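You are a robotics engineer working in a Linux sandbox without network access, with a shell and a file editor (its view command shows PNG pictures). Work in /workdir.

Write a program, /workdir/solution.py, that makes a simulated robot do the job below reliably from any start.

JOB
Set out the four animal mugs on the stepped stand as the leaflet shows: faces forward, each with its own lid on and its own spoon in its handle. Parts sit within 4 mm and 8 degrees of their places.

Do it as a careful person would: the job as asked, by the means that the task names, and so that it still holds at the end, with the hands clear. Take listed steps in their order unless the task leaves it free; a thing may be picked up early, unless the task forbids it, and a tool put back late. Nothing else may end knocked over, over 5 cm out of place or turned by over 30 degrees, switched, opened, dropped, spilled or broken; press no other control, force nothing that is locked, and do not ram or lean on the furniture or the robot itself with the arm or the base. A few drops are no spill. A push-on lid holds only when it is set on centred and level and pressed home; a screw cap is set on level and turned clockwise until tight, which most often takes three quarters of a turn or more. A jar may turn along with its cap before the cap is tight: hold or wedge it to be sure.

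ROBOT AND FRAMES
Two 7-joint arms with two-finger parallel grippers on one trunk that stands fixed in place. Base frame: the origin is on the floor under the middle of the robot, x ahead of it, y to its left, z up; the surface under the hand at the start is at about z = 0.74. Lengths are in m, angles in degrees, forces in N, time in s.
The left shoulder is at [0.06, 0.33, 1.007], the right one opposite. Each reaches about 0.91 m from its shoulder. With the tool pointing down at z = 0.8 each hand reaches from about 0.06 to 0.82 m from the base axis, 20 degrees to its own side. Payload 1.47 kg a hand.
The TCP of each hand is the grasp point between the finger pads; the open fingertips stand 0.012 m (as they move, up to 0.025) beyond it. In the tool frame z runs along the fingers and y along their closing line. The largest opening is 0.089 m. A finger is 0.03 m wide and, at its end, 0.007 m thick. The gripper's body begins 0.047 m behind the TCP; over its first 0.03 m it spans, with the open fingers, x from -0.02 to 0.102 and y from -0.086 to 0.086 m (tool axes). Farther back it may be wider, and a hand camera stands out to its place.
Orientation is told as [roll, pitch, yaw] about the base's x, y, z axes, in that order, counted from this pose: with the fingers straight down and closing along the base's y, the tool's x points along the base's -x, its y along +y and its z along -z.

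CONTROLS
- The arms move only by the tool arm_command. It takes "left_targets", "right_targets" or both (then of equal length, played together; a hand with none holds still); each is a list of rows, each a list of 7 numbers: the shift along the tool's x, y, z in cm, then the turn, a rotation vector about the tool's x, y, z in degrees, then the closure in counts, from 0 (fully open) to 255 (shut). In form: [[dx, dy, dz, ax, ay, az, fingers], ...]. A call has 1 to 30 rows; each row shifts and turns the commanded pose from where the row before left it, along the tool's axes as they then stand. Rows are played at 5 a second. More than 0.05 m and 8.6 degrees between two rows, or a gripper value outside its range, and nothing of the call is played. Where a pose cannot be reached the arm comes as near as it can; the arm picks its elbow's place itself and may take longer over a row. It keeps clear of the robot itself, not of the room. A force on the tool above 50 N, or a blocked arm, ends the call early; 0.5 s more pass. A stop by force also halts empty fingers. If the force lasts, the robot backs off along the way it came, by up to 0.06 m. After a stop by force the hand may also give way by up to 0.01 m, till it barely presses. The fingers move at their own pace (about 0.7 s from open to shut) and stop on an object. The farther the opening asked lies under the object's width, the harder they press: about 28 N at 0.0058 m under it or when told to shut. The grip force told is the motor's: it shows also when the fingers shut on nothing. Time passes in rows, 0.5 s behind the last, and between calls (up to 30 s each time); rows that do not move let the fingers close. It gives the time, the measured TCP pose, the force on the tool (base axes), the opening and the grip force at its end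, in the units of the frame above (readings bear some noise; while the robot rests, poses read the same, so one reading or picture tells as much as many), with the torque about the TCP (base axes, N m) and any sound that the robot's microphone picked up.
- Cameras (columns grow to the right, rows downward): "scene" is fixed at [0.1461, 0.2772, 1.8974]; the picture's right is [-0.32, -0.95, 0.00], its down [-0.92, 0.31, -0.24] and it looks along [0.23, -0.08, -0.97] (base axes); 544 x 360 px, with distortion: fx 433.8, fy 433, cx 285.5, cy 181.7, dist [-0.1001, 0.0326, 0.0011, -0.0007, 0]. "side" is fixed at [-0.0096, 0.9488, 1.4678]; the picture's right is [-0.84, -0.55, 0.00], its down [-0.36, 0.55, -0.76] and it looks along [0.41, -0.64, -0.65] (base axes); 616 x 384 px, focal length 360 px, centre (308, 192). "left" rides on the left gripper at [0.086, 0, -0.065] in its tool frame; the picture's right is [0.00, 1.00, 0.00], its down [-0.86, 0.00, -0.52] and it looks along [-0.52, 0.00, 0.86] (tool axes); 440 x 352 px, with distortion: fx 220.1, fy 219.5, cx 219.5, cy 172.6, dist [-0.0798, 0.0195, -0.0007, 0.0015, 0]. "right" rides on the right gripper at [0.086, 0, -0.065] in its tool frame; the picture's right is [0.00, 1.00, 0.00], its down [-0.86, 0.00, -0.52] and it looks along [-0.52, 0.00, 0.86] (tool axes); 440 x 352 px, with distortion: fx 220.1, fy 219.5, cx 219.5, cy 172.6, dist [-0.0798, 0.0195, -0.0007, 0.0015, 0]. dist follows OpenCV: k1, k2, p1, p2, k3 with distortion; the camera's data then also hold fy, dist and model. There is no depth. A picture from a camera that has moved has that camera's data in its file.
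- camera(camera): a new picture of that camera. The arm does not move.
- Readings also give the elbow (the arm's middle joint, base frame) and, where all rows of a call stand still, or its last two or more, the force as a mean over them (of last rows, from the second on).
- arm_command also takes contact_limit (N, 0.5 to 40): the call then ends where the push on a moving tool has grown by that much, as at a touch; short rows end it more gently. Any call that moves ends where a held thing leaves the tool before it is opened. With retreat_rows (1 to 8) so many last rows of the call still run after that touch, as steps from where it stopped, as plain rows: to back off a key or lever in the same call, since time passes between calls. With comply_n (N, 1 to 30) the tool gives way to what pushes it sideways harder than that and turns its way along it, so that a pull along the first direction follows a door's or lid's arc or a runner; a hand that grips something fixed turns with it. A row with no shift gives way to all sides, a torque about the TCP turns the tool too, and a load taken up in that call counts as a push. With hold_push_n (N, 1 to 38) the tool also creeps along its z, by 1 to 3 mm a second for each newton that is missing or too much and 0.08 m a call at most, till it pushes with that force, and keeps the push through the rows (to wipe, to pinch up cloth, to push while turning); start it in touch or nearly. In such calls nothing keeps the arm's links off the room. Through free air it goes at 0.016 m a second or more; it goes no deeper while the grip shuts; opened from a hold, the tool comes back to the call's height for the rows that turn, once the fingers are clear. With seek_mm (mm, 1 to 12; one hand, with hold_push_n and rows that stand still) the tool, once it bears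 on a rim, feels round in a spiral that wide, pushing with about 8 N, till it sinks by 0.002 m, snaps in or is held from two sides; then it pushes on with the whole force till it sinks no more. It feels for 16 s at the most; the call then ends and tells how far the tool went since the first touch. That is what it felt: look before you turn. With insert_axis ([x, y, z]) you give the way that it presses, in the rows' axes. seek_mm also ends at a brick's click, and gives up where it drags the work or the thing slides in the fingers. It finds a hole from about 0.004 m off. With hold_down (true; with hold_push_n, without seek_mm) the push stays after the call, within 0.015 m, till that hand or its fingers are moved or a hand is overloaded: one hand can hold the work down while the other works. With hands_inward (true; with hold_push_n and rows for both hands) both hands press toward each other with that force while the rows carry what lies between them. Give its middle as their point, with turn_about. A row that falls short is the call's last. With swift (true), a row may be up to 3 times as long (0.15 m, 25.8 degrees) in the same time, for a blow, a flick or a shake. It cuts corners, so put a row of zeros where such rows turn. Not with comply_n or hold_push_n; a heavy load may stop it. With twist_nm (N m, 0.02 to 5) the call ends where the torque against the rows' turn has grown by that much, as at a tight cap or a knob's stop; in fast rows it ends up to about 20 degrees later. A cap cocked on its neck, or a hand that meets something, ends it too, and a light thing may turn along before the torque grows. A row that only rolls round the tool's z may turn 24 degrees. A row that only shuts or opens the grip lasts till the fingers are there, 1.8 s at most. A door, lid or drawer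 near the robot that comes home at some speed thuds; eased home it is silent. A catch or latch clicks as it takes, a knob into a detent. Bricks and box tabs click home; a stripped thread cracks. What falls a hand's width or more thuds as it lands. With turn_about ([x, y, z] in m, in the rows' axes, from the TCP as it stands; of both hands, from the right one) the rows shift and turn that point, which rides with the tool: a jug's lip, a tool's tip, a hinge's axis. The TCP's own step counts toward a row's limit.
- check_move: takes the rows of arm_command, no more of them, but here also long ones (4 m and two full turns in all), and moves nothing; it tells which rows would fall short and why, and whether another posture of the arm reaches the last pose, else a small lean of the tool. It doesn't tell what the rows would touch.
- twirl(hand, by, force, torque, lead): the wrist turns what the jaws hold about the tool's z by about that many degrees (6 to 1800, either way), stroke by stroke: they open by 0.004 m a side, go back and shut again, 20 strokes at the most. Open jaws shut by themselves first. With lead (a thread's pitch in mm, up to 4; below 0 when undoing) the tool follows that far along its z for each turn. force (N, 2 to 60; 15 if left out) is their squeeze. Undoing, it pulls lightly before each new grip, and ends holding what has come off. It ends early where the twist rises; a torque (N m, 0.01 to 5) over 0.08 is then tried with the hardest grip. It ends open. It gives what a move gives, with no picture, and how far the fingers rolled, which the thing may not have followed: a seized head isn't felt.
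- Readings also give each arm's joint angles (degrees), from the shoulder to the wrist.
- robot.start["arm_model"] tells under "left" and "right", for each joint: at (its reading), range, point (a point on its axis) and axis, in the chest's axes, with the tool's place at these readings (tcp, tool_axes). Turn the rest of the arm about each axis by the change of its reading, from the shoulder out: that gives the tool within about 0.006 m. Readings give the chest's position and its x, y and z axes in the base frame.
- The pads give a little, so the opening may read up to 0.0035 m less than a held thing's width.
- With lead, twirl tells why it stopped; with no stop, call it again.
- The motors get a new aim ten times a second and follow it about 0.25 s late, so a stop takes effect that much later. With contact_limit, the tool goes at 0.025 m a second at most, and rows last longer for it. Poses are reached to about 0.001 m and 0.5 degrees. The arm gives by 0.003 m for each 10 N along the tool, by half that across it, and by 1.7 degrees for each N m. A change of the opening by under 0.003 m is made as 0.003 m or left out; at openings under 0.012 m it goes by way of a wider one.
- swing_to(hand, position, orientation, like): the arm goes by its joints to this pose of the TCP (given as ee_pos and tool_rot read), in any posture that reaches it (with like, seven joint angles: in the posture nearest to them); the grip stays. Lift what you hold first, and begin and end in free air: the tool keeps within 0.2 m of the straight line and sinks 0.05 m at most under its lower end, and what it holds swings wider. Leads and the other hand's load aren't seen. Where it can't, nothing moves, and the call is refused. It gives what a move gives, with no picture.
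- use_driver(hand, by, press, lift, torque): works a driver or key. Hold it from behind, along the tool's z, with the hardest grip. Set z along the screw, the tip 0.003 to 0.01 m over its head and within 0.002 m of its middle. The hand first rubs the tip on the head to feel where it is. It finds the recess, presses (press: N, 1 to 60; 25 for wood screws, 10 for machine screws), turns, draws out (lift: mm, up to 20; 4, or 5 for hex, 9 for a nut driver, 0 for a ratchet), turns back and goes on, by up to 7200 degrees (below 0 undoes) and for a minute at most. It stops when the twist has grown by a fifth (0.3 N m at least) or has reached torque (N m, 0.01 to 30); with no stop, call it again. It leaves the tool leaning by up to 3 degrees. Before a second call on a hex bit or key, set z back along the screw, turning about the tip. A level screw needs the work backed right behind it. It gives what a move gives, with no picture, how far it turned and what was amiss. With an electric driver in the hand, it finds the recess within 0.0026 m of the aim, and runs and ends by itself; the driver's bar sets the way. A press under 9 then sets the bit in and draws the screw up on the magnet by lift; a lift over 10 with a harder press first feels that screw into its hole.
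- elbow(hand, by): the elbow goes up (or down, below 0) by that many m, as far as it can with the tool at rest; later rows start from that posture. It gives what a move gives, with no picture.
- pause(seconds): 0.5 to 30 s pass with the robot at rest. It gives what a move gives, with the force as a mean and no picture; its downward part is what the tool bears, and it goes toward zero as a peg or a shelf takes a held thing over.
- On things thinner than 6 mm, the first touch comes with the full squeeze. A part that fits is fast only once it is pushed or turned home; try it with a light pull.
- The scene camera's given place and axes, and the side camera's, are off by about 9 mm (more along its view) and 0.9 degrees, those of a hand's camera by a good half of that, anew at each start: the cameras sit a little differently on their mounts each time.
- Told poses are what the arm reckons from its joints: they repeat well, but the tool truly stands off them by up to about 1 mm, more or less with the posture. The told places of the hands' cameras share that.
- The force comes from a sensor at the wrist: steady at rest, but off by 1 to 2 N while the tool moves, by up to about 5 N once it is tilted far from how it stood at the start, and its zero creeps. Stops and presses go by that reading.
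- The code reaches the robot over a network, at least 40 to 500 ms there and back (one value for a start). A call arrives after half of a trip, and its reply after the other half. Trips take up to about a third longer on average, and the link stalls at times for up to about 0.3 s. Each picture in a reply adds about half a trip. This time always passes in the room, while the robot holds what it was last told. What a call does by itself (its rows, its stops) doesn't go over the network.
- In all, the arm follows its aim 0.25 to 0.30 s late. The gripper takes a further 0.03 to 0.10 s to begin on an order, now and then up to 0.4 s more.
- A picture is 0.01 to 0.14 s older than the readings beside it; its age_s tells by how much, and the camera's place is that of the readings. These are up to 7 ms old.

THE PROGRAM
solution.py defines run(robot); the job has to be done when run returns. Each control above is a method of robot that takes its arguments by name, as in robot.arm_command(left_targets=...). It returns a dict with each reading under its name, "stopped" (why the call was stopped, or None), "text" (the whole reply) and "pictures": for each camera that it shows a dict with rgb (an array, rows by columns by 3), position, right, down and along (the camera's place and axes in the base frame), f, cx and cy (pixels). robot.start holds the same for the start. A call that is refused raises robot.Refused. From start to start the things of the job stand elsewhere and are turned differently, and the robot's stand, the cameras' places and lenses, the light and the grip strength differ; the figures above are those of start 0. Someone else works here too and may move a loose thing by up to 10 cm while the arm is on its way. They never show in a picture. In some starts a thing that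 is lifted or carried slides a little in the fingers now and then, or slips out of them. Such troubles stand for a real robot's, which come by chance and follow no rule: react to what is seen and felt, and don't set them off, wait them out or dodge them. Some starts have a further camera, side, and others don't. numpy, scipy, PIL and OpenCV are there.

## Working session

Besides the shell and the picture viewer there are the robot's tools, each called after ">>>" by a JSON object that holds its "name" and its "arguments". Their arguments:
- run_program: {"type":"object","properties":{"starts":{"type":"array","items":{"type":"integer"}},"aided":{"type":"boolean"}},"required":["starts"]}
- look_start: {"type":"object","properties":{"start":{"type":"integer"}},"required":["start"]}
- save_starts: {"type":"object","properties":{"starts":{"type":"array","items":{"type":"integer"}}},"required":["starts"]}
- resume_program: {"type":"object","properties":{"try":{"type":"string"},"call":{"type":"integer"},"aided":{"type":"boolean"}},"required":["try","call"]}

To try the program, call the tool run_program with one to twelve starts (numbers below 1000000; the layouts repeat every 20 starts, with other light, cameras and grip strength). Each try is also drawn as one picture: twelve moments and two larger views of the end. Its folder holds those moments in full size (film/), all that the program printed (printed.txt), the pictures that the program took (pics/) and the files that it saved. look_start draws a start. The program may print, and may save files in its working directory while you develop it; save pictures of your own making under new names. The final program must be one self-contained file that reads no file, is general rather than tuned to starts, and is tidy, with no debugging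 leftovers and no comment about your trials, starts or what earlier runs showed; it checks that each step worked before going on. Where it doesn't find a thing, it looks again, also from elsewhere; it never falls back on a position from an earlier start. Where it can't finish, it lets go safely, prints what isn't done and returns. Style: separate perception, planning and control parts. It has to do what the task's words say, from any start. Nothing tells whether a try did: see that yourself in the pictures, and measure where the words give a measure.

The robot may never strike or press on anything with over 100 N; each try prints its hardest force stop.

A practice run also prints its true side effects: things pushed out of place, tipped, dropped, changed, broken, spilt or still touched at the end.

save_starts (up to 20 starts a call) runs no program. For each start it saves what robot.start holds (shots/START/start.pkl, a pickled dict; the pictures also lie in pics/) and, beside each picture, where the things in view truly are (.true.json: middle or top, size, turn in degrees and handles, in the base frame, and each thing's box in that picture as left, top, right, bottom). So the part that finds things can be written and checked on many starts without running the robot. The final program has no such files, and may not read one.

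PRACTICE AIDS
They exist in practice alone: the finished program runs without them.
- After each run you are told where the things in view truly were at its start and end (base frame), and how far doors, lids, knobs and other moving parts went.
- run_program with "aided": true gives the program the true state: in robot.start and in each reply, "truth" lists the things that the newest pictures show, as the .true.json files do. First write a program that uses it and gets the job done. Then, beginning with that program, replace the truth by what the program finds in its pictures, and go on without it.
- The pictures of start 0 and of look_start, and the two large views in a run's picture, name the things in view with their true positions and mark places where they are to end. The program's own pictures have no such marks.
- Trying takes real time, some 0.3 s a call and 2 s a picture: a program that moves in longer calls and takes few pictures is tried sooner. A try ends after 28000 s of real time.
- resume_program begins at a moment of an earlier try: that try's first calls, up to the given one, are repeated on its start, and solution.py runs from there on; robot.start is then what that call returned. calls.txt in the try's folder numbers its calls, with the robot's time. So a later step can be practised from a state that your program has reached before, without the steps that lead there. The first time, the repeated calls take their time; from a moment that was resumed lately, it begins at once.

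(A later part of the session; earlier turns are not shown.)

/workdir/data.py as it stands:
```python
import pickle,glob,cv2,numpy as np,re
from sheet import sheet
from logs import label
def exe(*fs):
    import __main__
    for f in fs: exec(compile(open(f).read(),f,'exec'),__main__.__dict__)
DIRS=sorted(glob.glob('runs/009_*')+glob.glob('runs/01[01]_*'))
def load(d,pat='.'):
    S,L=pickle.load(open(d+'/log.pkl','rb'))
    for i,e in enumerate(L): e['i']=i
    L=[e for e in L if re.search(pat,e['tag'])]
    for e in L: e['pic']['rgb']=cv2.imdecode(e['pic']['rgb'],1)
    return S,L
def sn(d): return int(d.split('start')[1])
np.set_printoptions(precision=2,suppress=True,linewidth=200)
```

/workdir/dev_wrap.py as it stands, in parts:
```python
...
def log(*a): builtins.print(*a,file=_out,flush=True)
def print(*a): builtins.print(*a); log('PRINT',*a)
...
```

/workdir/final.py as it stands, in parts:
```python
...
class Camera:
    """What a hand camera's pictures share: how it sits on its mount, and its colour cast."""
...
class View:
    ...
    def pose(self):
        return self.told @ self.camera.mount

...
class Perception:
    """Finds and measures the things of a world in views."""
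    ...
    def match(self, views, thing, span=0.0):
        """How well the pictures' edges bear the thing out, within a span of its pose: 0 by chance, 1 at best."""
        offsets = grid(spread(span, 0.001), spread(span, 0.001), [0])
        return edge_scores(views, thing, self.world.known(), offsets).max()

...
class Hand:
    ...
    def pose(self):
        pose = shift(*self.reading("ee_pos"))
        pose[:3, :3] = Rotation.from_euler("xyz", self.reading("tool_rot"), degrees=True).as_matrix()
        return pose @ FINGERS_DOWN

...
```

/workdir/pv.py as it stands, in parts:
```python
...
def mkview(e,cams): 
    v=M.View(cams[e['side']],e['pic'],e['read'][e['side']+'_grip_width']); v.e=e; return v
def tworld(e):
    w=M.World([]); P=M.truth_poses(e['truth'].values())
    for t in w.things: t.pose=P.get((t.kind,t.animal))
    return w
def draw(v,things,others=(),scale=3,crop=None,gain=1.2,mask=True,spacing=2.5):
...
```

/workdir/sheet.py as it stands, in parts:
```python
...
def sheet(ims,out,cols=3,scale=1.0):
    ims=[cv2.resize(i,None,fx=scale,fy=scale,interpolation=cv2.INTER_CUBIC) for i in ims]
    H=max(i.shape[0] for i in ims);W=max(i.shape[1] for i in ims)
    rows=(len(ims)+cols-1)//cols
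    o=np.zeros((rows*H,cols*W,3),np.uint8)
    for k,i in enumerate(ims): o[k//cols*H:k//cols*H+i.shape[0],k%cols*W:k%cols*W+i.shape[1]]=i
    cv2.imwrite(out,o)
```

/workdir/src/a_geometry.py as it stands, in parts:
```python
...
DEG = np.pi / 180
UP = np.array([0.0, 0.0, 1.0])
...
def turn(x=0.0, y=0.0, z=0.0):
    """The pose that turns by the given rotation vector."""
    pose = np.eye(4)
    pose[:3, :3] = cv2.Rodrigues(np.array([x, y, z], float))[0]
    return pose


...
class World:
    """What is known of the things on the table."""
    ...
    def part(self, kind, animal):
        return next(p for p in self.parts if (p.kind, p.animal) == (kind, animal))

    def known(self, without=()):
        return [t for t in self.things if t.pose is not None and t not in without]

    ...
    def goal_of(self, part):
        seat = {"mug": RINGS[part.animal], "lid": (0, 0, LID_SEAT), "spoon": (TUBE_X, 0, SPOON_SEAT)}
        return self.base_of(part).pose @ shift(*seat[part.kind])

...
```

>>> {"name": "run_program", "arguments": {"starts": [202,203,204,205,206,207,208,209,210,211], "aided": true}}

```text
start 202: the program ran to its end; ended at 686 s after 440 calls; force stops 0; side effects: none; picture: runs/013_start202/film.png
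truly, at the start (base frame, m): stepped mug stand middle [0.377, 0.2, 0.773], turned -92.0 degrees; bunny mug middle [0.307, 0.455, 0.776], turned -7.0 degrees; bunny lid middle [0.403, -0.236, 0.762], turned -95.0 degrees; pink china spoon middle [0.546, -0.092, 0.803], turned -82.0 degrees; frog mug middle [0.455, 0.688, 0.776], turned -66.0 degrees; frog lid middle [0.28, -0.033, 0.758], turned -92.0 degrees; green china spoon middle [0.56, -0.195, 0.803], turned -82.0 degrees; fox mug middle [0.452, 0.469, 0.776], turned -110.0 degrees; fox lid middle [0.39, -0.125, 0.758], turned -117.0 degrees; orange china spoon middle [0.553, -0.144, 0.803], turned -82.0 degrees; koala mug middle [0.301, 0.628, 0.776], turned 108.0 degrees; koala lid middle [0.581, 0.08, 0.758], turned -161.0 degrees; grey china spoon middle [0.539, -0.041, 0.803], turned -82.0 degrees; spoon block middle [0.551, -0.118, 0.758], turned -82.0 degrees
truly, at the end (base frame, m): stepped mug stand middle [0.377, 0.2, 0.773], turned -92.0 degrees; bunny mug middle [0.441, 0.275, 0.838], turned -92.0 degrees; bunny lid middle [0.442, 0.293, 0.889], turned -92.0 degrees; pink china spoon middle [0.543, -0.093, 0.803], turned -83.0 degrees; frog mug middle [0.436, 0.12, 0.838], turned -92.0 degrees; frog lid middle [0.436, 0.136, 0.885], turned -93.0 degrees; green china spoon middle [0.434, 0.074, 0.877], turned -91.0 degrees; fox mug middle [0.325, 0.279, 0.8], turned -92.0 degrees; fox lid middle [0.325, 0.297, 0.847], turned -93.0 degrees; orange china spoon middle [0.323, 0.232, 0.839], turned -93.0 degrees; koala mug middle [0.32, 0.123, 0.8], turned -92.0 degrees; koala lid middle [0.321, 0.141, 0.847], turned -93.0 degrees; grey china spoon middle [0.318, 0.076, 0.839], turned -91.0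 degrees; red glass pane middle [0.355, -0.645, 0.794], turned -90.0 degrees; red glass pane middle [0.355, -0.725, 0.794], turned -90.0 degrees; red glass pane middle [0.355, -0.805, 0.794], turned -90.0 degrees
bunny mug: no way to bring the bunny mug to its place
bunny mug: no way to bring the bunny mug to its place
bunny mug: no way to bring the bunny mug to its place
bunny mug: no way to bring the bunny mug to its place
bunny mug: no way to bring the bunny mug to its place
bunny mug: no way to bring the bunny mug to its place
bunny mug: no way to bring the bunny mug to its place
bunny mug: no way to bring the bunny mug to its place
bunny mug: no way to bring the bunny mug to its place
bunny mug: no way to bring the bunny mug to its place
bunny mug: no way to bring the bunny mug to its place
Not in place: bunny mug, bunny lid, bunny spoon

start 203: the program ran to its end; ended at 955 s after 513 calls; force stops 0; side effects: none; picture: runs/013_start203/film.png
truly, at the start (base frame, m): stepped mug stand middle [0.385, 0.16, 0.773], turned -90.0 degrees; bunny mug middle [0.273, 0.386, 0.776], turned -94.0 degrees; bunny lid middle [0.573, 0.027, 0.762], turned -43.0 degrees; pink china spoon middle [0.452, -0.098, 0.803], turned -101.0 degrees; frog mug middle [0.444, 0.543, 0.776], turned -53.0 degrees; frog lid middle [0.323, -0.111, 0.758], turned -35.0 degrees; green china spoon middle [0.432, -0.2, 0.803], turned -101.0 degrees; fox mug middle [0.583, 0.392, 0.776], turned 39.0 degrees; fox lid middle [0.563, -0.089, 0.758], turned -5.0 degrees; orange china spoon middle [0.442, -0.149, 0.803], turned -101.0 degrees; koala mug middle [0.295, 0.539, 0.776], turned 64.0 degrees; koala lid middle [0.298, -0.252, 0.758], turned -117.0 degrees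; grey china spoon middle [0.461, -0.047, 0.803], turned -101.0 degrees; spoon block middle [0.448, -0.123, 0.758], turned -101.0 degrees; mug display leaflet middle [0.754, 0.071, 0.873], turned -92.0 degrees
truly, at the end (base frame, m): stepped mug stand middle [0.385, 0.16, 0.773], turned -90.0 degrees; bunny mug middle [0.445, 0.238, 0.838], turned -90.0 degrees; bunny lid middle [0.446, 0.255, 0.889], turned -90.0 degrees; pink china spoon middle [0.446, -0.098, 0.803], turned -102.0 degrees; frog mug middle [0.445, 0.082, 0.838], turned -90.0 degrees; frog lid middle [0.446, 0.1, 0.885], turned -91.0 degrees; green china spoon middle [0.446, 0.036, 0.877], turned -90.0 degrees; fox mug middle [0.331, 0.238, 0.8], turned -90.0 degrees; fox lid middle [0.33, 0.256, 0.847], turned -90.0 degrees; orange china spoon middle [0.33, 0.192, 0.839], turned -90.0 degrees; koala mug middle [0.331, 0.082, 0.8], turned -91.0 degrees; koala lid middle [0.332, 0.1, 0.847], turned -91.0 degrees; grey china spoon middle [0.331, 0.036, 0.839], turned -90.0 degrees; red glass pane middle [0.355, -0.695, 0.794], turned -90.0 degrees; red glass pane middle [0.355, -0.775, 0.794], turned -90.0 degrees; teal glass pane middle [0.455, -0.695, 0.794], turned -90.0 degrees
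bunny mug: no way to bring the bunny mug to its place
bunny mug: no way to bring the bunny mug to its place
bunny mug: no way to bring the bunny mug to its place
bunny mug: no way to bring the bunny mug to its place
Not in place: bunny mug, bunny lid, bunny spoon

start 204: the program ran to its end; ended at 701 s after 410 calls; force stops 0; side effects: none; picture: runs/013_start204/film.png
truly, at the start (base frame, m): stepped mug stand middle [0.448, 0.255, 0.773], turned -92.0 degrees; bunny mug middle [0.309, 0.503, 0.776], turned -129.0 degrees; bunny lid middle [0.399, -0.205, 0.762], turned 112.0 degrees; pink china spoon middle [0.516, -0.041, 0.803], turned -73.0 degrees; frog mug middle [0.508, 0.65, 0.776], turned -57.0 degrees; frog lid middle [0.252, 0.006, 0.758], turned -94.0 degrees; green china spoon middle [0.546, -0.14, 0.803], turned -73.0 degrees; fox mug middle [0.497, 0.498, 0.776], turned 7.0 degrees; fox lid middle [0.266, -0.13, 0.758], turned -172.0 degrees; orange china spoon middle [0.531, -0.091, 0.803], turned -73.0 degrees; koala mug middle [0.293, 0.694, 0.776], turned -75.0 degrees; koala lid middle [0.373, 0.004, 0.758], turned -76.0 degrees; grey china spoon middle [0.501, 0.009, 0.803], turned -73.0 degrees; spoon block middle [0.525, -0.065, 0.758], turned -73.0 degrees; mug display leaflet middle [0.732, 0.279, 0.873], turned -84.0 degrees
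truly, at the end (base frame, m): stepped mug stand middle [0.448, 0.255, 0.773], turned -92.0 degrees; bunny mug middle [0.513, 0.33, 0.838], turned -93.0 degrees; bunny lid middle [0.514, 0.346, 0.889], turned -92.0 degrees; pink china spoon middle [0.51, 0.283, 0.877], turned -93.0 degrees; frog mug middle [0.505, 0.173, 0.838], turned -93.0 degrees; frog lid middle [0.507, 0.19, 0.885], turned -94.0 degrees; green china spoon middle [0.502, 0.126, 0.877], turned -92.0 degrees; fox mug middle [0.397, 0.334, 0.8], turned -93.0 degrees; fox lid middle [0.399, 0.352, 0.847], turned -93.0 degrees; orange china spoon middle [0.395, 0.287, 0.839], turned -93.0 degrees; koala mug middle [0.391, 0.18, 0.8], turned -92.0 degrees; koala lid middle [0.392, 0.198, 0.847], turned -92.0 degrees; grey china spoon middle [0.39, 0.133, 0.839], turned -93.0 degrees; red glass pane middle [0.355, -0.675, 0.794], turned -90.0 degrees; red glass pane middle [0.355, -0.595, 0.794], turned -90.0 degrees; red glass pane middle [0.355, -0.755, 0.794], turned -90.0 degrees
bunny lid: the fingers did not come around the bunny lid
All parts are in their places.

start 205: the program ran to its end; ended at 635 s after 419 calls; force stops 0; side effects: none; picture: runs/013_start205/film.png
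truly, at the start (base frame, m): stepped mug stand middle [0.526, 0.309, 0.773], turned -174.0 degrees; bunny mug middle [0.454, 0.548, 0.776], turned -26.0 degrees; bunny lid middle [0.562, -0.203, 0.762], turned -110.0 degrees; pink china spoon middle [0.543, 0.067, 0.803], turned -90.0 degrees; frog mug middle [0.523, 0.761, 0.776], turned 151.0 degrees; frog lid middle [0.447, 0.069, 0.758], turned -158.0 degrees; green china spoon middle [0.544, -0.037, 0.803], turned -90.0 degrees; fox mug middle [0.623, 0.543, 0.776], turned -55.0 degrees; fox lid middle [0.394, -0.068, 0.758], turned -20.0 degrees; orange china spoon middle [0.544, 0.015, 0.803], turned -90.0 degrees; koala mug middle [0.376, 0.715, 0.776], turned -116.0 degrees; koala lid middle [0.697, 0.049, 0.758], turned 91.0 degrees; grey china spoon middle [0.543, 0.119, 0.803], turned -90.0 degrees; spoon block middle [0.545, 0.041, 0.758], turned -90.0 degrees
truly, at the end (base frame, m): stepped mug stand middle [0.526, 0.309, 0.773], turned -174.0 degrees; bunny mug middle [0.61, 0.258, 0.838], turned -174.0 degrees; bunny lid middle [0.626, 0.26, 0.889], turned -175.0 degrees; pink china spoon middle [0.564, 0.254, 0.877], turned -174.0 degrees; frog mug middle [0.456, 0.241, 0.838], turned -175.0 degrees; frog lid middle [0.474, 0.243, 0.885], turned -175.0 degrees; green china spoon middle [0.41, 0.238, 0.877], turned -174.0 degrees; fox mug middle [0.598, 0.373, 0.8], turned -174.0 degrees; fox lid middle [0.616, 0.376, 0.847], turned -173.0 degrees; orange china spoon middle [0.552, 0.368, 0.839], turned -174.0 degrees; koala mug middle [0.444, 0.355, 0.8], turned -174.0 degrees; koala lid middle [0.463, 0.357, 0.847], turned -173.0 degrees; grey china spoon middle [0.398, 0.349, 0.839],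 turned -173.0 degrees; red glass pane middle [0.455, -0.545, 0.794], turned -90.0 degrees
All parts are in their places.

start 206: the program ran to its end; ended at 579 s after 408 calls; force stops 0; side effects: none; picture: runs/013_start206/film.png
truly, at the start (base frame, m): stepped mug stand middle [0.562, 0.244, 0.773], turned -11.0 degrees; bunny mug middle [0.381, 0.515, 0.776], turned -110.0 degrees; bunny lid middle [0.497, -0.113, 0.762], turned -130.0 degrees; pink china spoon middle [0.649, -0.028, 0.803], turned -99.0 degrees; frog mug middle [0.656, 0.609, 0.776], turned -148.0 degrees; frog lid middle [0.371, 0.031, 0.758], turned -89.0 degrees; green china spoon middle [0.633, -0.13, 0.803], turned -99.0 degrees; fox mug middle [0.529, 0.547, 0.776], turned -85.0 degrees; fox lid middle [0.376, -0.085, 0.758], turned -69.0 degrees; orange china spoon middle [0.641, -0.079, 0.803], turned -99.0 degrees; koala mug middle [0.444, 0.713, 0.776], turned -36.0 degrees; koala lid middle [0.541, 0.024, 0.758], turned -98.0 degrees; grey china spoon middle [0.658, 0.024, 0.803], turned -99.0 degrees; spoon block middle [0.647, -0.054, 0.758], turned -99.0 degrees
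truly, at the end (base frame, m): stepped mug stand middle [0.562, 0.244, 0.773], turned -11.0 degrees; bunny mug middle [0.498, 0.318, 0.838], turned -11.0 degrees; bunny lid middle [0.479, 0.322, 0.889], turned -11.0 degrees; pink china spoon middle [0.544, 0.308, 0.877], turned -11.0 degrees; frog mug middle [0.649, 0.289, 0.838], turned -11.0 degrees; frog lid middle [0.632, 0.291, 0.885], turned -11.0 degrees; green china spoon middle [0.694, 0.28, 0.877], turned -11.0 degrees; fox mug middle [0.475, 0.205, 0.8], turned -10.0 degrees; fox lid middle [0.459, 0.208, 0.847], turned -9.0 degrees; orange china spoon middle [0.521, 0.197, 0.839], turned -10.0 degrees; koala mug middle [0.629, 0.175, 0.8], turned -12.0 degrees; koala lid middle [0.613, 0.179, 0.847], turned -13.0 degrees; grey china spoon middle [0.675, 0.164, 0.839], turned -12.0 degrees; red glass pane middle [0.455, -0.675, 0.794], turned -90.0 degrees; red glass pane middle [0.455, -0.595, 0.794], turned -90.0 degrees
All parts are in their places.

start 207: the program ran to its end; ended at 726 s after 413 calls; force stops 0; side effects: none; picture: runs/013_start207/film.png
truly, at the start (base frame, m): stepped mug stand middle [0.435, 0.26, 0.773], turned -90.0 degrees; bunny mug middle [0.379, 0.482, 0.776], turned -179.0 degrees; bunny lid middle [0.437, -0.074, 0.762], turned -92.0 degrees; pink china spoon middle [0.55, -0.018, 0.803], turned -77.0 degrees; frog mug middle [0.556, 0.62, 0.776], turned 83.0 degrees; frog lid middle [0.328, 0.014, 0.758], turned -4.0 degrees; green china spoon middle [0.574, -0.12, 0.803], turned -77.0 degrees; fox mug middle [0.552, 0.485, 0.776], turned -23.0 degrees; fox lid middle [0.331, -0.107, 0.758], turned 164.0 degrees; orange china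 spoon middle [0.562, -0.069, 0.803], turned -77.0 degrees; koala mug middle [0.392, 0.649, 0.776], turned 159.0 degrees; koala lid middle [0.443, 0.028, 0.758], turned -79.0 degrees; grey china spoon middle [0.538, 0.032, 0.803], turned -77.0 degrees; spoon block middle [0.557, -0.043, 0.758], turned -77.0 degrees
truly, at the end (base frame, m): stepped mug stand middle [0.435, 0.26, 0.773], turned -90.0 degrees; bunny mug middle [0.496, 0.339, 0.838], turned -90.0 degrees; bunny lid middle [0.497, 0.357, 0.889], turned -90.0 degrees; pink china spoon middle [0.495, 0.293, 0.877], turned -91.0 degrees; frog mug middle [0.495, 0.184, 0.838], turned -91.0 degrees; frog lid middle [0.496, 0.202, 0.885], turned -91.0 degrees; green china spoon middle [0.495, 0.138, 0.877], turned -91.0 degrees; fox mug middle [0.381, 0.339, 0.8], turned -89.0 degrees; fox lid middle [0.381, 0.357, 0.847], turned -89.0 degrees; orange china spoon middle [0.382, 0.292, 0.839], turned -91.0 degrees; koala mug middle [0.381, 0.184, 0.8], turned -90.0 degrees; koala lid middle [0.382, 0.202, 0.847], turned -90.0 degrees; grey china spoon middle [0.38, 0.137, 0.839], turned -90.0 degrees; red glass pane middle [0.405, -0.675, 0.794], turned -90.0 degrees; red glass pane middle [0.405, -0.595, 0.794], turned -90.0 degrees; red glass pane middle [0.405, -0.755, 0.794], turned -90.0 degrees
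All parts are in their places.

start 208: the program ran to its end; ended at 749 s after 415 calls; force stops 0; side effects: none; picture: runs/013_start208/film.png
truly, at the start (base frame, m): stepped mug stand middle [0.407, 0.249, 0.773], turned 88.0 degrees; bunny mug middle [0.475, 0.523, 0.776], turned -118.0 degrees; bunny lid middle [0.47, -0.03, 0.762], turned -126.0 degrees; pink china spoon middle [0.576, 0.031, 0.803], turned -89.0 degrees; frog mug middle [0.539, 0.672, 0.776], turned 27.0 degrees; frog lid middle [0.307, 0.017, 0.758], turned -88.0 degrees; green china spoon middle [0.577, -0.073, 0.803], turned -89.0 degrees; fox mug middle [0.622, 0.42, 0.776], turned -105.0 degrees; fox lid middle [0.509, -0.24, 0.758], turned -90.0 degrees; orange china spoon middle [0.577, -0.021, 0.803], turned -89.0 degrees; koala mug middle [0.35, 0.629, 0.776], turned -82.0 degrees; koala lid middle [0.618, 0.249, 0.758], turned 78.0 degrees; grey china spoon middle [0.576, 0.083, 0.803], turned -89.0 degrees; spoon block middle [0.578, 0.005, 0.758], turned -89.0 degrees; mug display leaflet middle [0.812, 0.113, 0.873], turned -94.0 degrees
truly, at the end (base frame, m): stepped mug stand middle [0.407, 0.249, 0.773], turned 88.0 degrees; bunny mug middle [0.343, 0.174, 0.838], turned 88.0 degrees; bunny lid middle [0.342, 0.157, 0.889], turned 88.0 degrees; pink china spoon middle [0.344, 0.221, 0.877], turned 88.0 degrees; frog mug middle [0.35, 0.33, 0.838], turned 87.0 degrees; frog lid middle [0.35, 0.312, 0.885], turned 87.0 degrees; green china spoon middle [0.352, 0.376, 0.877], turned 88.0 degrees; fox mug middle [0.458, 0.17, 0.8], turned 87.0 degrees; fox lid middle [0.458, 0.152, 0.847], turned 87.0 degrees; orange china spoon middle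 [0.461, 0.216, 0.839], turned 87.0 degrees; koala mug middle [0.464, 0.325, 0.8], turned 87.0 degrees; koala lid middle [0.463, 0.307, 0.847], turned 88.0 degrees; grey china spoon middle [0.466, 0.371, 0.839], turned 88.0 degrees; red glass pane middle [0.405, -0.675, 0.794], turned -90.0 degrees; red glass pane middle [0.405, -0.595, 0.794], turned -90.0 degrees; teal glass pane middle [0.505, -0.675, 0.794], turned -90.0 degrees
All parts are in their places.

start 209: the program ran to its end; ended at 612 s after 398 calls; force stops 0; side effects: none; picture: runs/013_start209/film.png
truly, at the start (base frame, m): stepped mug stand middle [0.491, 0.306, 0.773], turned -174.0 degrees; bunny mug middle [0.267, 0.376, 0.776], turned 83.0 degrees; bunny lid middle [0.424, -0.072, 0.762], turned -75.0 degrees; pink china spoon middle [0.557, 0.065, 0.803], turned -109.0 degrees; frog mug middle [0.497, 0.694, 0.776], turned 166.0 degrees; frog lid middle [0.278, 0.08, 0.758], turned -93.0 degrees; green china spoon middle [0.523, -0.034, 0.803], turned -109.0 degrees; fox mug middle [0.562, 0.535, 0.776], turned 134.0 degrees; fox lid middle [0.314, -0.055, 0.758], turned -178.0 degrees; orange china spoon middle [0.54, 0.015, 0.803], turned -109.0 degrees; koala mug middle [0.31, 0.653, 0.776], turned -109.0 degrees; koala lid middle [0.396, 0.045, 0.758], turned -83.0 degrees; grey china spoon middle [0.574, 0.114, 0.803], turned -109.0 degrees; mug display leaflet middle [0.778, 0.302, 0.873], turned -91.0 degrees; spoon block middle [0.55, 0.039, 0.758], turned -109.0 degrees
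truly, at the end (base frame, m): stepped mug stand middle [0.491, 0.306, 0.773], turned -174.0 degrees; bunny mug middle [0.574, 0.256, 0.838], turned -173.0 degrees; bunny lid middle [0.591, 0.259, 0.889], turned -174.0 degrees; pink china spoon middle [0.528, 0.25, 0.877], turned -174.0 degrees; frog mug middle [0.421, 0.238, 0.838], turned -174.0 degrees; frog lid middle [0.439, 0.24, 0.885], turned -173.0 degrees; green china spoon middle [0.375, 0.234, 0.877], turned -174.0 degrees; fox mug middle [0.562, 0.368, 0.8], turned -173.0 degrees; fox lid middle [0.579, 0.371, 0.847], turned -173.0 degrees; orange china spoon middle [0.516, 0.364, 0.839], turned -174.0 degrees; koala mug middle [0.409, 0.352, 0.8], turned -174.0 degrees; koala lid middle [0.426, 0.354, 0.847], turned -173.0 degrees; grey china spoon middle [0.362, 0.347, 0.839], turned -174.0 degrees; red glass pane middle [0.355, -0.625, 0.794], turned -90.0 degrees; red glass pane middle [0.355, -0.705, 0.794], turned -90.0 degrees; red glass pane middle [0.355, -0.545, 0.794], turned -90.0 degrees
All parts are in their places.

start 210: the program ran to its end; ended at 803 s after 520 calls; force stops 0; side effects: none; picture: runs/013_start210/film.png
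truly, at the start (base frame, m): stepped mug stand middle [0.558, 0.202, 0.773], turned -92.0 degrees; bunny mug middle [0.754, 0.369, 0.776], turned 10.0 degrees; bunny lid middle [0.601, -0.122, 0.762], turned -91.0 degrees; pink china spoon middle [0.722, -0.087, 0.803], turned -74.0 degrees; frog mug middle [0.791, 0.542, 0.776], turned 55.0 degrees; frog lid middle [0.522, -0.013, 0.758], turned 179.0 degrees; green china spoon middle [0.75, -0.187, 0.803], turned -74.0 degrees; fox mug middle [0.613, 0.684, 0.776], turned 110.0 degrees; fox lid middle [0.491, -0.131, 0.758], turned -111.0 degrees; orange china spoon middle [0.736, -0.137, 0.803], turned -74.0 degrees; koala mug middle [0.546, 0.544, 0.776], turned 171.0 degrees; koala lid middle [0.519, -0.271, 0.758], turned 113.0 degrees; grey china spoon middle [0.708, -0.037, 0.803], turned -74.0 degrees; spoon block middle [0.73, -0.111, 0.758], turned -74.0 degrees; red glass pane middle [0.555, -0.645, 0.794], turned -90.0 degrees; teal glass pane middle [0.655, -0.645, 0.794], turned -90.0 degrees
truly, at the end (base frame, m): stepped mug stand middle [0.558, 0.202, 0.773], turned -92.0 degrees; bunny mug middle [0.622, 0.277, 0.838], turned -92.0 degrees; bunny lid middle [0.623, 0.294, 0.889], turned -91.0 degrees; pink china spoon middle [0.621, 0.23, 0.877], turned -92.0 degrees; frog mug middle [0.617, 0.124, 0.838], turned -92.0 degrees; frog lid middle [0.618, 0.142, 0.885], turned -93.0 degrees; green china spoon middle [0.746, -0.186, 0.803], turned -75.0 degrees; fox mug middle [0.507, 0.279, 0.8], turned -92.0 degrees; fox lid middle [0.508, 0.296, 0.847], turned -92.0 degrees; orange china spoon middle [0.506, 0.232, 0.839], turned -93.0 degrees; koala mug middle [0.501, 0.126, 0.8], turned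 -92.0 degrees; koala lid middle [0.502, 0.145, 0.847], turned -92.0 degrees; grey china spoon middle [0.5, 0.08, 0.839], turned -92.0 degrees
frog mug: no way to bring the frog mug to its place
frog mug: no way to bring the frog mug to its place
frog mug: no way to bring the frog mug to its place
frog mug: no way to bring the frog mug to its place
frog mug: no way to bring the frog mug to its place
frog mug: no way to bring the frog mug to its place
frog mug: no way to bring the frog mug to its place
frog mug: no way to bring the frog mug to its place
frog mug: no way to bring the frog mug to its place
frog mug: no way to bring the frog mug to its place
frog mug: no way to bring the frog mug to its place
Not in place: frog mug, frog lid, frog spoon

start 211: the program ran to its end; ended at 704 s after 472 calls; force stops 0; side effects: none; picture: runs/013_start211/film.png
truly, at the start (base frame, m): stepped mug stand middle [0.413, 0.151, 0.773], turned -90.0 degrees; bunny mug middle [0.308, 0.437, 0.776], turned -112.0 degrees; bunny lid middle [0.316, -0.305, 0.762], turned 146.0 degrees; pink china spoon middle [0.506, -0.134, 0.803], turned -89.0 degrees; frog mug middle [0.513, 0.52, 0.776], turned -176.0 degrees; frog lid middle [0.268, -0.066, 0.758], turned -88.0 degrees; green china spoon middle [0.507, -0.238, 0.803], turned -89.0 degrees; fox mug middle [0.415, 0.4, 0.776], turned -91.0 degrees; fox lid middle [0.298, -0.182, 0.758], turned -85.0 degrees; orange china spoon middle [0.507, -0.186, 0.803], turned -89.0 degrees; koala mug middle [0.335, 0.588, 0.776], turned -159.0 degrees; koala lid middle [0.416, -0.114, 0.758], turned -87.0 degrees; grey china spoon middle [0.505, -0.082, 0.803], turned -89.0 degrees; mug display leaflet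 middle [0.684, 0.182, 0.873], turned -100.0 degrees; spoon block middle [0.508, -0.16, 0.758], turned -89.0 degrees
truly, at the end (base frame, m): stepped mug stand middle [0.413, 0.151, 0.773], turned -90.0 degrees; bunny mug middle [0.474, 0.225, 0.838], turned -89.0 degrees; bunny lid middle [0.473, 0.241, 0.889], turned -89.0 degrees; pink china spoon middle [0.475, 0.178, 0.877], turned -90.0 degrees; frog mug middle [0.472, 0.072, 0.838], turned -90.0 degrees; frog lid middle [0.473, 0.09, 0.885], turned -91.0 degrees; green china spoon middle [0.471, 0.025, 0.877], turned -90.0 degrees; fox mug middle [0.358, 0.228, 0.8], turned -91.0 degrees; fox lid middle [0.359, 0.245, 0.847], turned -92.0 degrees; orange china spoon middle [0.357, 0.181, 0.839], turned -90.0 degrees; koala mug middle [0.358, 0.072, 0.8], turned -90.0 degrees; koala lid middle [0.358, 0.091, 0.847], turned -91.0 degrees; grey china spoon middle [0.358, 0.025, 0.839], turned -90.0 degrees; red glass pane middle [0.355, -0.695, 0.794], turned -90.0 degrees; red glass pane middle [0.355, -0.775, 0.794], turned -90.0 degrees; teal glass pane middle [0.455, -0.695, 0.794], turned -90.0 degrees
bunny mug: no way to bring the bunny mug to its place
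bunny mug: no way to bring the bunny mug to its place
bunny mug: no way to bring the bunny mug to its place
bunny mug: no way to bring the bunny mug to its place
bunny mug: no way to bring the bunny mug to its place
bunny mug: no way to bring the bunny mug to its place
bunny mug: no way to bring the bunny mug to its place
bunny mug: no way to bring the bunny mug to its place
bunny mug: no way to bring the bunny mug to its place
bunny mug: no way to bring the bunny mug to its place
bunny mug: no way to bring the bunny mug to its place
bunny mug: no way to bring the bunny mug to its place
Not in place: bunny mug
```

```bash
cd /workdir; cat > odd.py <<'E'
import sys,re,glob
import numpy as np
def nums(l,key):
    m=re.search(key+r'\[([^\]]*)\]',l); return np.array(m.group(1).split(),float) if m else None
for d in sorted(sum([glob.glob('runs/'+p+'*') for p in sys.argv[1:]],[])):
    print('==',d); last=None
    for l in open(d+'/dev.txt'):
        l=l.rstrip(); show=False
        if re.search('FAIL|STOP|SETBACK|FIND|NOVIEW|REFUSED|RELAY|Traceback|Error|TILT|still missing: \\[.+\\]',l): show=True
        if 'shows' in l and 'FAIL' in l and 'review' in l: show=False
        e=nums(l,'err'); dd=nums(l,' d')
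        if e is not None and l.startswith('  n'):
            yaw=abs((e[3]+90)%180-90) if 'lid' in l else abs(e[3])
            if np.hypot(e[0],e[1])>(3 if 'spoon' in l else 2.2) or yaw>(4 if 'lid' in l else 2.5) or abs(e[2])>3.5: show=True
        if 'held' in l and (np.abs(dd[:3]).max()>3 or np.abs(dd[3:]).max()>3): show=True
        if 'marks' in l:
            v=eval(l[l.index('['):])
            if None not in v and (abs(v[0]-v[1])<0.5): show=True
        if l.startswith('TRUE'):
            bad=[]
            for t in l[5:].split(' | '):
                e=nums(t,' ')
                if np.linalg.norm(e[:3])>2.4 or abs(e[3])>3: bad.append(t)
            print('  TRUE worst:',bad); continue
        if l.startswith('survey'):
            g=[float(x) for x in re.findall(r"': ([\d.]+)",l)]
            if max(g)>0.03: print('  glare',g)
        if l.startswith('PRINT') and ('Not in' in l or 'Cannot' in l): show=True
        key=re.sub(r'n\d+ p\d+','',l)
        if show and key!=last: print(re.sub(r'\s+',' ',l)[:190]); last=key
E
python odd.py 013
```

```text
== runs/013_start202
 n162 p39 measure frog lid ok m0.56 d[ 0.8 0.2 -0.7] err[ -2.2 1. 0. 179.9]
 n169 p41 measure frog lid ok m0.63 d[-0.4 0.1 2.8] err[-2.1 0.8 0. 1.7]
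 n330 p75 measure bunny mug FAIL m0.31 d[ 0. 0. -0.] err[-0.4 -1. 0. 0.5]
 SETBACK move n343 p77: the bunny mug is not where it was
 n350 p79 FIND_AGAIN bunny mug d[ 68.4 -28.2 -1.4 0. -0. 146.5] err[ 68.3 -28.5 -1.4 147. ]
 n413 p93 shows bunny lid ok m0.29 g0.68 err[ -1.4 1.8 -66.4 -120.5]
 n413 p93 shows frog spoon FAIL m0.09 g0.72 err[-0.7 -0.4 0. -0.5]
 n416 p94 measure bunny mug FAIL m0.01 d[0. 0. 0.] err[ 67.3 -28.6 -1.4 147. ]
 SETBACK move n416 p94: the bunny mug is not where it was
 n422 p96 find_missing(2) still missing: ['bunny mug']
 n425 p97 FIND_AGAIN bunny mug d[-41.3 -3.6 0. -0. -0. -15.8] err[103.8 -48. -1.4 131.2]
 SETBACK move n425 p97: no way to bring the bunny mug to its place
 n431 p99 shows bunny lid ok m0.29 g0.89 err[ -1.4 1.8 -66.4 -120.5]
 n431 p99 shows frog spoon FAIL m0.05 g0.62 err[-0.7 -0.4 0. -0.5]
 SETBACK move n431 p99: no way to bring the bunny mug to its place
 n437 p101 shows bunny lid ok m0.28 g0.89 err[ -1.4 1.8 -66.4 -120.5]
 n437 p101 shows frog spoon FAIL m0.09 g0.71 err[-0.7 -0.4 0. -0.5]
PRINT Not in place: bunny mug, bunny lid, bunny spoon
  TRUE worst: ['bunny spoon [317.7 114.8 -74.    9. ]']
== runs/013_start203
 n112 p28 measure koala mug FAIL m0.01 d[-0. 0. -0.] err[-22.9 -58. -0. 2.2]
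 SETBACK move n112 p28: the koala mug is not where it was
 n118 p30 FIND_AGAIN koala mug d[25.3 57.7 -0. -0. 0. -2.4] err[ 0.3 0.6 -0. -0.2]
 n242 p59 held koala lid m0.62 d[-0.2 -0.4 -1.4 0.2 1.5 4.4] togoal[ 0.3 -0.7 43.6 0.1 1.5 4.2] err[-0.9 -1. 0.6 -0.1]
 n330 p78 measure bunny mug FAIL m0.32 d[ 0. 0. -0.] err[-0.7 -0.4 0. 0. ]
 SETBACK move n344 p80: the bunny mug is not where it was
 n355 p82 FIND_AGAIN bunny mug d[ 57. -25. -1.4 0. 0. 153.5] err[ 56.2 -25.4 -1.4 153.5]
 n417 p96 shows bunny lid FAIL m0.23 g0.50 err[ -0.7 2.2 -66.4 105. ]
 n417 p96 shows bunny lid ok m0.34 g0.92 err[ -0.7 2.2 -66.4 105. ]
 n417 p96 shows frog spoon FAIL m0.00 g0.50 err[ 0.3 -1.1 0. 0.1]
 n417 p96 shows bunny spoon ok m0.27 g0.72 err[-1.5 0.9 1. 1.8] TILT3
 n420 p97 measure bunny mug FAIL m0.08 d[0. 0. 0.] err[ 56.2 -25.4 -1.4 153.5]
 SETBACK move n420 p97: the bunny mug is not where it was
 n426 p99 FIND_AGAIN bunny mug d[-11.5 -2.3 0. -0. -0. -4.6] err[ 67.5 -28.5 -1.4 148.9]
 n429 p100 measure bunny mug FAIL m-0.01 d[-0. 0. -0.] err[ 67.5 -28.5 -1.4 148.9]
 SETBACK move n429 p100: the bunny mug is not where it was
 n435 p102 FIND_AGAIN bunny mug d[ 0.4 1.7 -0. 0. 0. -19.2] err[ 66.3 -29.7 -1.4 129.7]
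 n438 p103 measure bunny mug FAIL m-0.01 d[0. 0. 0.] err[ 66.3 -29.7 -1.4 129.7]
 SETBACK move n438 p103: the bunny mug is not where it was
 n444 p105 FIND_AGAIN bunny mug d[-0.4 0.5 0. -0. -0. 14.3] err[ 66.2 -30.4 -1.4 144. ]
 n447 p106 measure bunny mug FAIL m0.02 d[ 0. -0. 0.] err[ 66.2 -30.4 -1.4 144. ]
 SETBACK move n447 p106: the bunny mug is not where it was
 n453 p108 FIND_AGAIN bunny mug d[ 0.1 -0.8 -0. 0. -0. 3.8] err[ 66.6 -29.6 -1.4 147.9]
 n456 p109 measure bunny mug FAIL m-0.01 d[ 0. -0. 0.] err[ 66.6 -29.6 -1.4 147.9]
 SETBACK move n456 p109: the bunny mug is not where it was
 n462 p111 FIND_AGAIN bunny mug d[-0.5 -0.1 0. 0. 0. -2.9] err[ 67. -29.8 -1.4 145. ]
 n465 p112 measure bunny mug FAIL m-0.02 d[ 0. 0. -0.] err[ 67. -29.8 -1.4 145. ]
 SETBACK move n465 p112: the bunny mug is not where it was
 n471 p114 FIND_AGAIN bunny mug d[ -3.9 -2.9 -0. -0. -0. -10.1] err[ 71.9 -29.7 -1.4 134.9]
 n477 p116 shows bunny lid FAIL m0.16 g0.88 err[ -0.7 2.2 -66.4 105. ]
 n477 p116 shows bunny lid FAIL m0.25 g0.93 err[ -0.7 2.2 -66.4 105. ]
 n477 p116 shows frog spoon FAIL m0.00 g0.50 err[ 0.3 -1.1 0. 0.1]
 n477 p116 shows bunny spoon ok m0.27 g0.72 err[-1.5 0.9 1. 1.8] TILT3
 n483 p118 FIND_AGAIN bunny lid d[ -1.6 3.9 -0. 0. -0. 100.3] err[ -4.1 -0.3 -66.4 -154.6]
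 n486 p119 measure bunny mug FAIL m-0.04 d[-0. 0. -0.] err[ 71.9 -29.7 -1.4 134.9]
 SETBACK move n486 p119: the bunny mug is not where it was
 n492 p121 FIND_AGAIN bunny mug d[ 2.1 1.2 0. 0. -0. 0.1] err[ 69.6 -29.1 -1.4 135. ]
 n495 p122 measure bunny mug FAIL m-0.02 d[ 0. 0. -0.] err[ 69.6 -29.1 -1.4 135. ]
 SETBACK move n495 p122: the bunny mug is not where it was
 n501 p124 find_missing(2) still missing: ['bunny mug']
 n504 p125 FIND_AGAIN bunny mug d[-39.3 -11.6 0. -0. -0. -4. ] err[105.6 -48.6 -1.4 131. ]
 SETBACK move n504 p125: no way to bring the bunny mug to its place
 n510 p127 shows bunny lid ok m0.31 g0.75 err[ -4.1 -0.3 -66.4 -154.6]
 n510 p127 shows frog spoon FAIL m0.00 g0.50 err[ 0.3 -1.1 0. 0.1]
 n510 p127 shows bunny spoon ok m0.27 g0.74 err[-1.5 0.9 1. 1.8] TILT3
PRINT Not in place: bunny mug, bunny lid, bunny spoon
  TRUE worst: ['bunny spoon [289.5   1.  -75.  -12. ]']
== runs/013_start204
 n94 p24 measure bunny mug ok m0.62 d[-0.2 -0.3 -0.2] err[-0.8 -2.1 0. 0.3]
 n191 p46 marks bunny lid [0.76, 0.33]
 n205 p49 held bunny lid m0.54 d[-1.7 0.1 0.7 0.2 0.3 -1.3] togoal[-2. -0.2 45.7 0.3 0.2 -1.3] err[-2.1 0.9 1.7 -0.5]
 n213 p51 measure bunny lid ok m0.39 d[ 0.4 -0.2 -5.5] err[-0.3 1.3 0. -5.7]
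 n217 p52 measure bunny lid ok m0.38 d[-0.4 0. 10.2] err[-0.7 1.4 0. 4.5]
 n221 p53 measure bunny lid ok m0.45 d[-0.5 -1.3 2.8] err[-1.1 0.1 0. 7.4]
 SETBACK move n226 p54: the fingers did not come around the bunny lid
 n407 p94 shows frog lid ok m0.44 g0.98 err[-1.1 -0.4 0. 4.2]
 n407 p94 shows koala lid FAIL m0.25 g1.00 err[ 0.4 1.2 0. -0.4]
 n407 p94 shows frog spoon FAIL m0.00 g0.50 err[-0.7 0.9 0. -0.3]
  TRUE worst: ['frog mug [ 2.5  0.1  0.  -1. ]', 'bunny mug [ 0.3  2.6  0.  -1. ]']
== runs/013_start205Traceback (most recent call last):
  File "/workdir/odd.py", line 15, in <module>
    if 'held' in l and (np.abs(dd[:3]).max()>3 or np.abs(dd[3:]).max()>3): show=True
                               ~~^^^^
TypeError: 'NoneType' object is not subscriptable
```

```bash
cd /workdir; sed -i "s/if 'held' in l and (/if ' held ' in l and dd is not None and (/" odd.py; python odd.py 013_start20[5-9] 013_start21 | cut -c1-150 | awk '/^==/{n=0} n++<22'
```

```text
== runs/013_start205
 STOP 117 koala_mug:move/lift stopped in row 5 (left hand): the held thing left the tool; the commanded pose is now the measured one
 SETBACK move n122 p29: the koala mug is not where it was
 n128 p31 FIND_AGAIN koala mug d[ -4.7 -4.5 -40.6 -0. -0.3 0.8] err[ 0.8 -0.2 0. 0. ]
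 n239 p57 marks koala lid [0.32, 0.08]
 n285 p67 held fox lid m0.58 d[ 0.8 -0.1 -2.6 -0.4 0.7 -5.1] togoal[ 1.1 0.2 42.6 -0.3 0.7 -5.1] err[ 1. 0.6 -0.4 -0.5]
 n293 p69 measure fox lid ok m0.50 d[-0.1 -0.1 -4.2] err[ 0.2 -0.2 0. -4.4]
 n370 p85 held koala spoon m0.48 d[ 0. -1.3 4.2 -0.6 -0. -0. ] togoal[ 0.2 -1.5 82.4 -0.5 0. -0.1] err[-0.4 -0.6 1.4 0.4]
 n381 p87 measure koala mug FAIL m0.32 d[-0. 0. 0.] err[ 0.5 -0.3 0. 0.5]
 n399 p91 held fox spoon m0.52 d[ 0. 0.6 3.4 0.2 -0. 0. ] togoal[-0.3 0.9 81.9 0.2 0.1 0. ] err[0.5 0.4 0.9 0.6]
 n416 p95 shows frog lid ok m0.44 g0.95 err[ 0.6 -1.6 -0. 4.1]
 n416 p95 shows fox lid ok m0.41 g0.82 err[ 0.4 0.8 0. -4.4]
  TRUE worst: []
== runs/013_start206
 STOP 113 koala_mug:move/reach_for stopped in row 2 (left hand): the force on the tool changed by as much as was asked; the commanded pose now lies on
 n115 p29 measure koala mug FAIL m0.12 d[ 0. -0. -0.] err[-63. -25.8 -0. 0.7]
 SETBACK move n117 p29: the koala mug is not where it was
 n123 p31 FIND_AGAIN koala mug d[63.8 24.2 0. 0. -0. -0.1] err[ 0.5 -0.9 -0. 0.5]
 n406 p95 shows frog spoon FAIL m0.00 g0.50 err[ 0.8 -0. -0. 0.5]
  TRUE worst: []
== runs/013_start207
 n95 p24 measure bunny mug FAIL m0.07 d[-0. 0. 0.] err[-65.3 17. 0. -1.8]
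 SETBACK move n97 p24: the bunny mug is not where it was
 n103 p26 FIND_AGAIN bunny mug d[ 65.1 -15.4 -0. 0. 0. 1.9] err[-0.7 -0.5 -0. 0.1]
 n410 p95 shows frog spoon FAIL m0.00 g0.50 err[0.4 0.1 0. 0.6]
  TRUE worst: []
== runs/013_start208
  glare [0.01, 0.11]
 n225 p53 marks koala lid [0.62, 0.15]
 n412 p91 shows frog spoon FAIL m0.12 g0.66 err[ 0.2 -0.8 0. -0. ]
  TRUE worst: []
== runs/013_start209
 n192 p47 measure bunny lid ok m0.58 d[ 0.3 0.2 -4.8] err[-0.5 0.5 0. -5.4]
 n378 p87 held fox spoon m0.56 d[ 0. -1.2 3.9 -0.8 -0. -0. ] togoal[-0.3 -1.5 82.5 -0.8 0.1 -0.1] err[-0.9 -0.8 2.5 0.5]
  TRUE worst: []
== runs/013_start210
 n66 p17 measure block ok m0.45 d[-1.3 -2.9 0. ] err[ 1.8 -1.3 -0. -0.6]
 n81 p20 held frog mug m0.63 d[ 1.3 -0.3 -0.8 -0.7 -0.5 0. ] togoal[ 1.2 -0.3 28.6 -0.5 -0.7 0.3] err[ 2.3 -0.7 -0.4 0.2]
 n159 p39 measure frog lid ok m0.51 d[ 1.3 -0.6 -0.5] err[ -1.6 2.2 -0. 179.2]
 n217 p51 measure bunny lid ok m0.40 d[-0.1 0.4 -4.6] err[ 1.2 1.2 0. -4.9]
 n232 p54 marks koala lid [0.25, 0.14]
 n264 p62 measure fox lid FAIL m0.05 d[ 0. 0. -0.] err[ -76.8 7.1 0. -176.1]
 SETBACK study n264 p62: the fox lid is not where it was
 n270 p64 FIND_AGAIN fox lid d[-77.3 13.2 -0. 0. -0. -4.7] err[ 1.2 -0.8 0. 179.3]
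 n322 p75 measure frog mug FAIL m0.28 d[ 0. -0. -0.] err[ 1.2 0.2 -0. -0.5]
 SETBACK move n335 p77: the frog mug is not where it was
 n346 p79 FIND_AGAIN frog mug d[ 41.5 -97.4 -39.5 0. 0. 113.2] err[ 41.9 -97.6 -39.5 112.7]
 n364 p83 measure bunny mug ok m0.45 d[ 0.6 0.5 -0. ] err[ 1.3 1.9 0. -0.2]
 n393 p89 measure frog mug FAIL m0.08 d[ 0. 0. -0.] err[ 41.9 -97.6 -39.5 112.7]
 n398 p90 measure block ok m0.46 d[ 0.9 -0.4 0.2] err[2.6 0.7 0. 0. ]
 SETBACK move n405 p91: the frog mug is not where it was
 n412 p93 FIND_AGAIN frog mug d[ 189.6 38.6 38.1 -0. -0. -130. ] err[-67. 62.4 -1.4 -17.2]
 n483 p107 shows frog lid ok m0.29 g0.50 err[ -0. -0.4 -66.4 -155.1]
 n483 p107 shows frog spoon ok m0.45 g0.62 err[ 1.9 -0.7 1. 0.1] TILT4
 n486 p108 measure frog mug FAIL m0.06 d[ 0. -0. 0.] err[-66. 62.4 -1.4 -17.2]
 SETBACK move n486 p108: the frog mug is not where it was
 n493 p110 find_missing(2) still missing: ['frog mug']
== runs/013_start211
 n145 p35 shows stand FAIL m0.39 err[ 0.3 -0.4 0. -0. ]
 SETBACK move n158 p37: the stand is not where it was
 n164 p39 FIND_AGAIN stand d[-0.6 0.2 -0. 0. 0. -0. ] err[-0.3 -0.1 0. -0. ]
 STOP 293 fox_lid:move/lift stopped in row 5 (left hand): the held thing left the tool; the commanded pose is now the measured one
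 SETBACK move n298 p69: the fox lid is not where it was
 n307 p71 FIND_AGAIN fox lid d[ -0.7 -0.7 -29.8 -0.2 0.3 -179.8] err[ -0. 0.3 -0. -179.3]
 n328 p76 held fox lid m0.57 d[ 0.1 -0.7 -3. 0.1 -0.2 3.9] togoal[ 0.5 -1. 42.3 0.2 -0.3 4. ] err[-0.6 0.2 1.3 1. ]
 n383 p88 measure bunny mug ok m0.40 d[ 4.2 0.8 -0. ] err[ 3.2 0.5 -1.4 0.2]
 n394 p90 measure bunny mug FAIL m0.29 d[-0. 0. 0.] err[ 0.2 0.8 -1.4 -0.8]
 n457 p104 shows bunny lid ok m0.46 g0.97 err[-2.2 0.8 -1.4 -0.4]
 n457 p104 shows frog spoon FAIL m0.00 g0.50 err[-1.9 1.6 -1.4 0.2]
 SETBACK move n457 p104: no way to bring the bunny mug to its place
 n463 p106 shows bunny lid ok m0.45 g0.98 err[-2.2 0.8 -1.4 -0.4]
 n463 p106 shows frog spoon FAIL m0.00 g0.50 err[-1.9 1.6 -1.4 0.2]
 SETBACK move n463 p106: no way to bring the bunny mug to its place
 n469 p108 shows bunny lid ok m0.47 g0.98 err[-2.2 0.8 -1.4 -0.4]
 n469 p108 shows frog spoon FAIL m0.00 g0.50 err[-1.9 1.6 -1.4 0.2]
PRINT Not in place: bunny mug
  TRUE worst: ['bunny mug [3.5 0.7 0.  1. ]']
```

```bash
cd /workdir; export OMP_NUM_THREADS=1 OPENBLAS_NUM_THREADS=1
cat >> pv.py <<'E'
def run_dir(s): return sorted(glob.glob(f'runs/*_start{s}'))[-1]
_LL={}
def entry(s,i):
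    d=run_dir(s) if not isinstance(s,str) else s
    if d not in _LL: _LL.clear(); _LL[d]=pickle.load(open(d+'/log.pkl','rb'))[1]
    e=dict(_LL[d][i]); e['pic']=dict(e['pic']); e['pic']['rgb']=cv2.imdecode(e['pic']['rgb'],1); e['i']=i; e['final_mounts']=_LL[d][-1]['mounts']; return e
def view_of(e):
    cams={}
    for s,(m,w,c) in e['final_mounts'].items():
        k=cams[s]=M.Camera(); k.mount=m; k.wood=w; k.calibrated=True
    return mkview(e,cams)
def bworld(e):
    w=M.World([])
    for t in w.things: t.pose=e['belief'].get((t.kind,t.animal))
    return w
def tagpart(w,e): a,k=e['tag'].split(':')[0].split('_'); return w.part(k,a)
E
cat > t_v4.py <<'E'
from pv import *
ims=[]
for s,i in ((204,51),(204,53),(209,47),(210,51),(205,69),(202,41)):
    e=entry(s,i); v=view_of(e); w=tworld(e); p=tagpart(w,e)
    if p.pose[2,3]>.76: p.pose[2,3]=w.goal_of(p)[2,3]
    a=draw(v,[],[],4,(p.pose[:3,3]+.02*UP,75),1.0); b=draw(v,[p],w.known(),4,(p.pose[:3,3]+.02*UP,75),1.0); ims.append(np.vstack([a,b]))
    T=p.pose; sc=[]
    for a in range(-12,13,2):
        p.pose=T@turn(z=a*DEG); sc.append(Perception(w).match([v],p,0.002))
    print(s,i,e['tag'],np.array(sc))
sheet(ims,'v/a.png',6,0.5)
E
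python t_v4.py
```

```text
204 51 bunny_lid:move/verify [0.35 0.37 0.38 0.39 0.39 0.37 0.37 0.37 0.37 0.38 0.37 0.34 0.33]
204 53 bunny_lid:move/reach_for [0.39 0.4  0.4  0.4  0.41 0.44 0.45 0.45 0.44 0.45 0.46 0.46 0.45]
209 47 bunny_lid:move/reach_for [0.53 0.55 0.57 0.59 0.59 0.59 0.58 0.56 0.55 0.56 0.55 0.54 0.52]
210 51 bunny_lid:move/verify [0.35 0.37 0.39 0.4  0.4  0.4  0.39 0.39 0.39 0.39 0.39 0.37 0.35]
205 69 fox_lid:move/verify [0.46 0.47 0.48 0.49 0.49 0.49 0.49 0.49 0.49 0.47 0.47 0.45 0.43]
202 41 frog_lid:move/reach_for [0.46 0.47 0.49 0.52 0.57 0.61 0.63 0.62 0.59 0.56 0.53 0.5  0.49]
```

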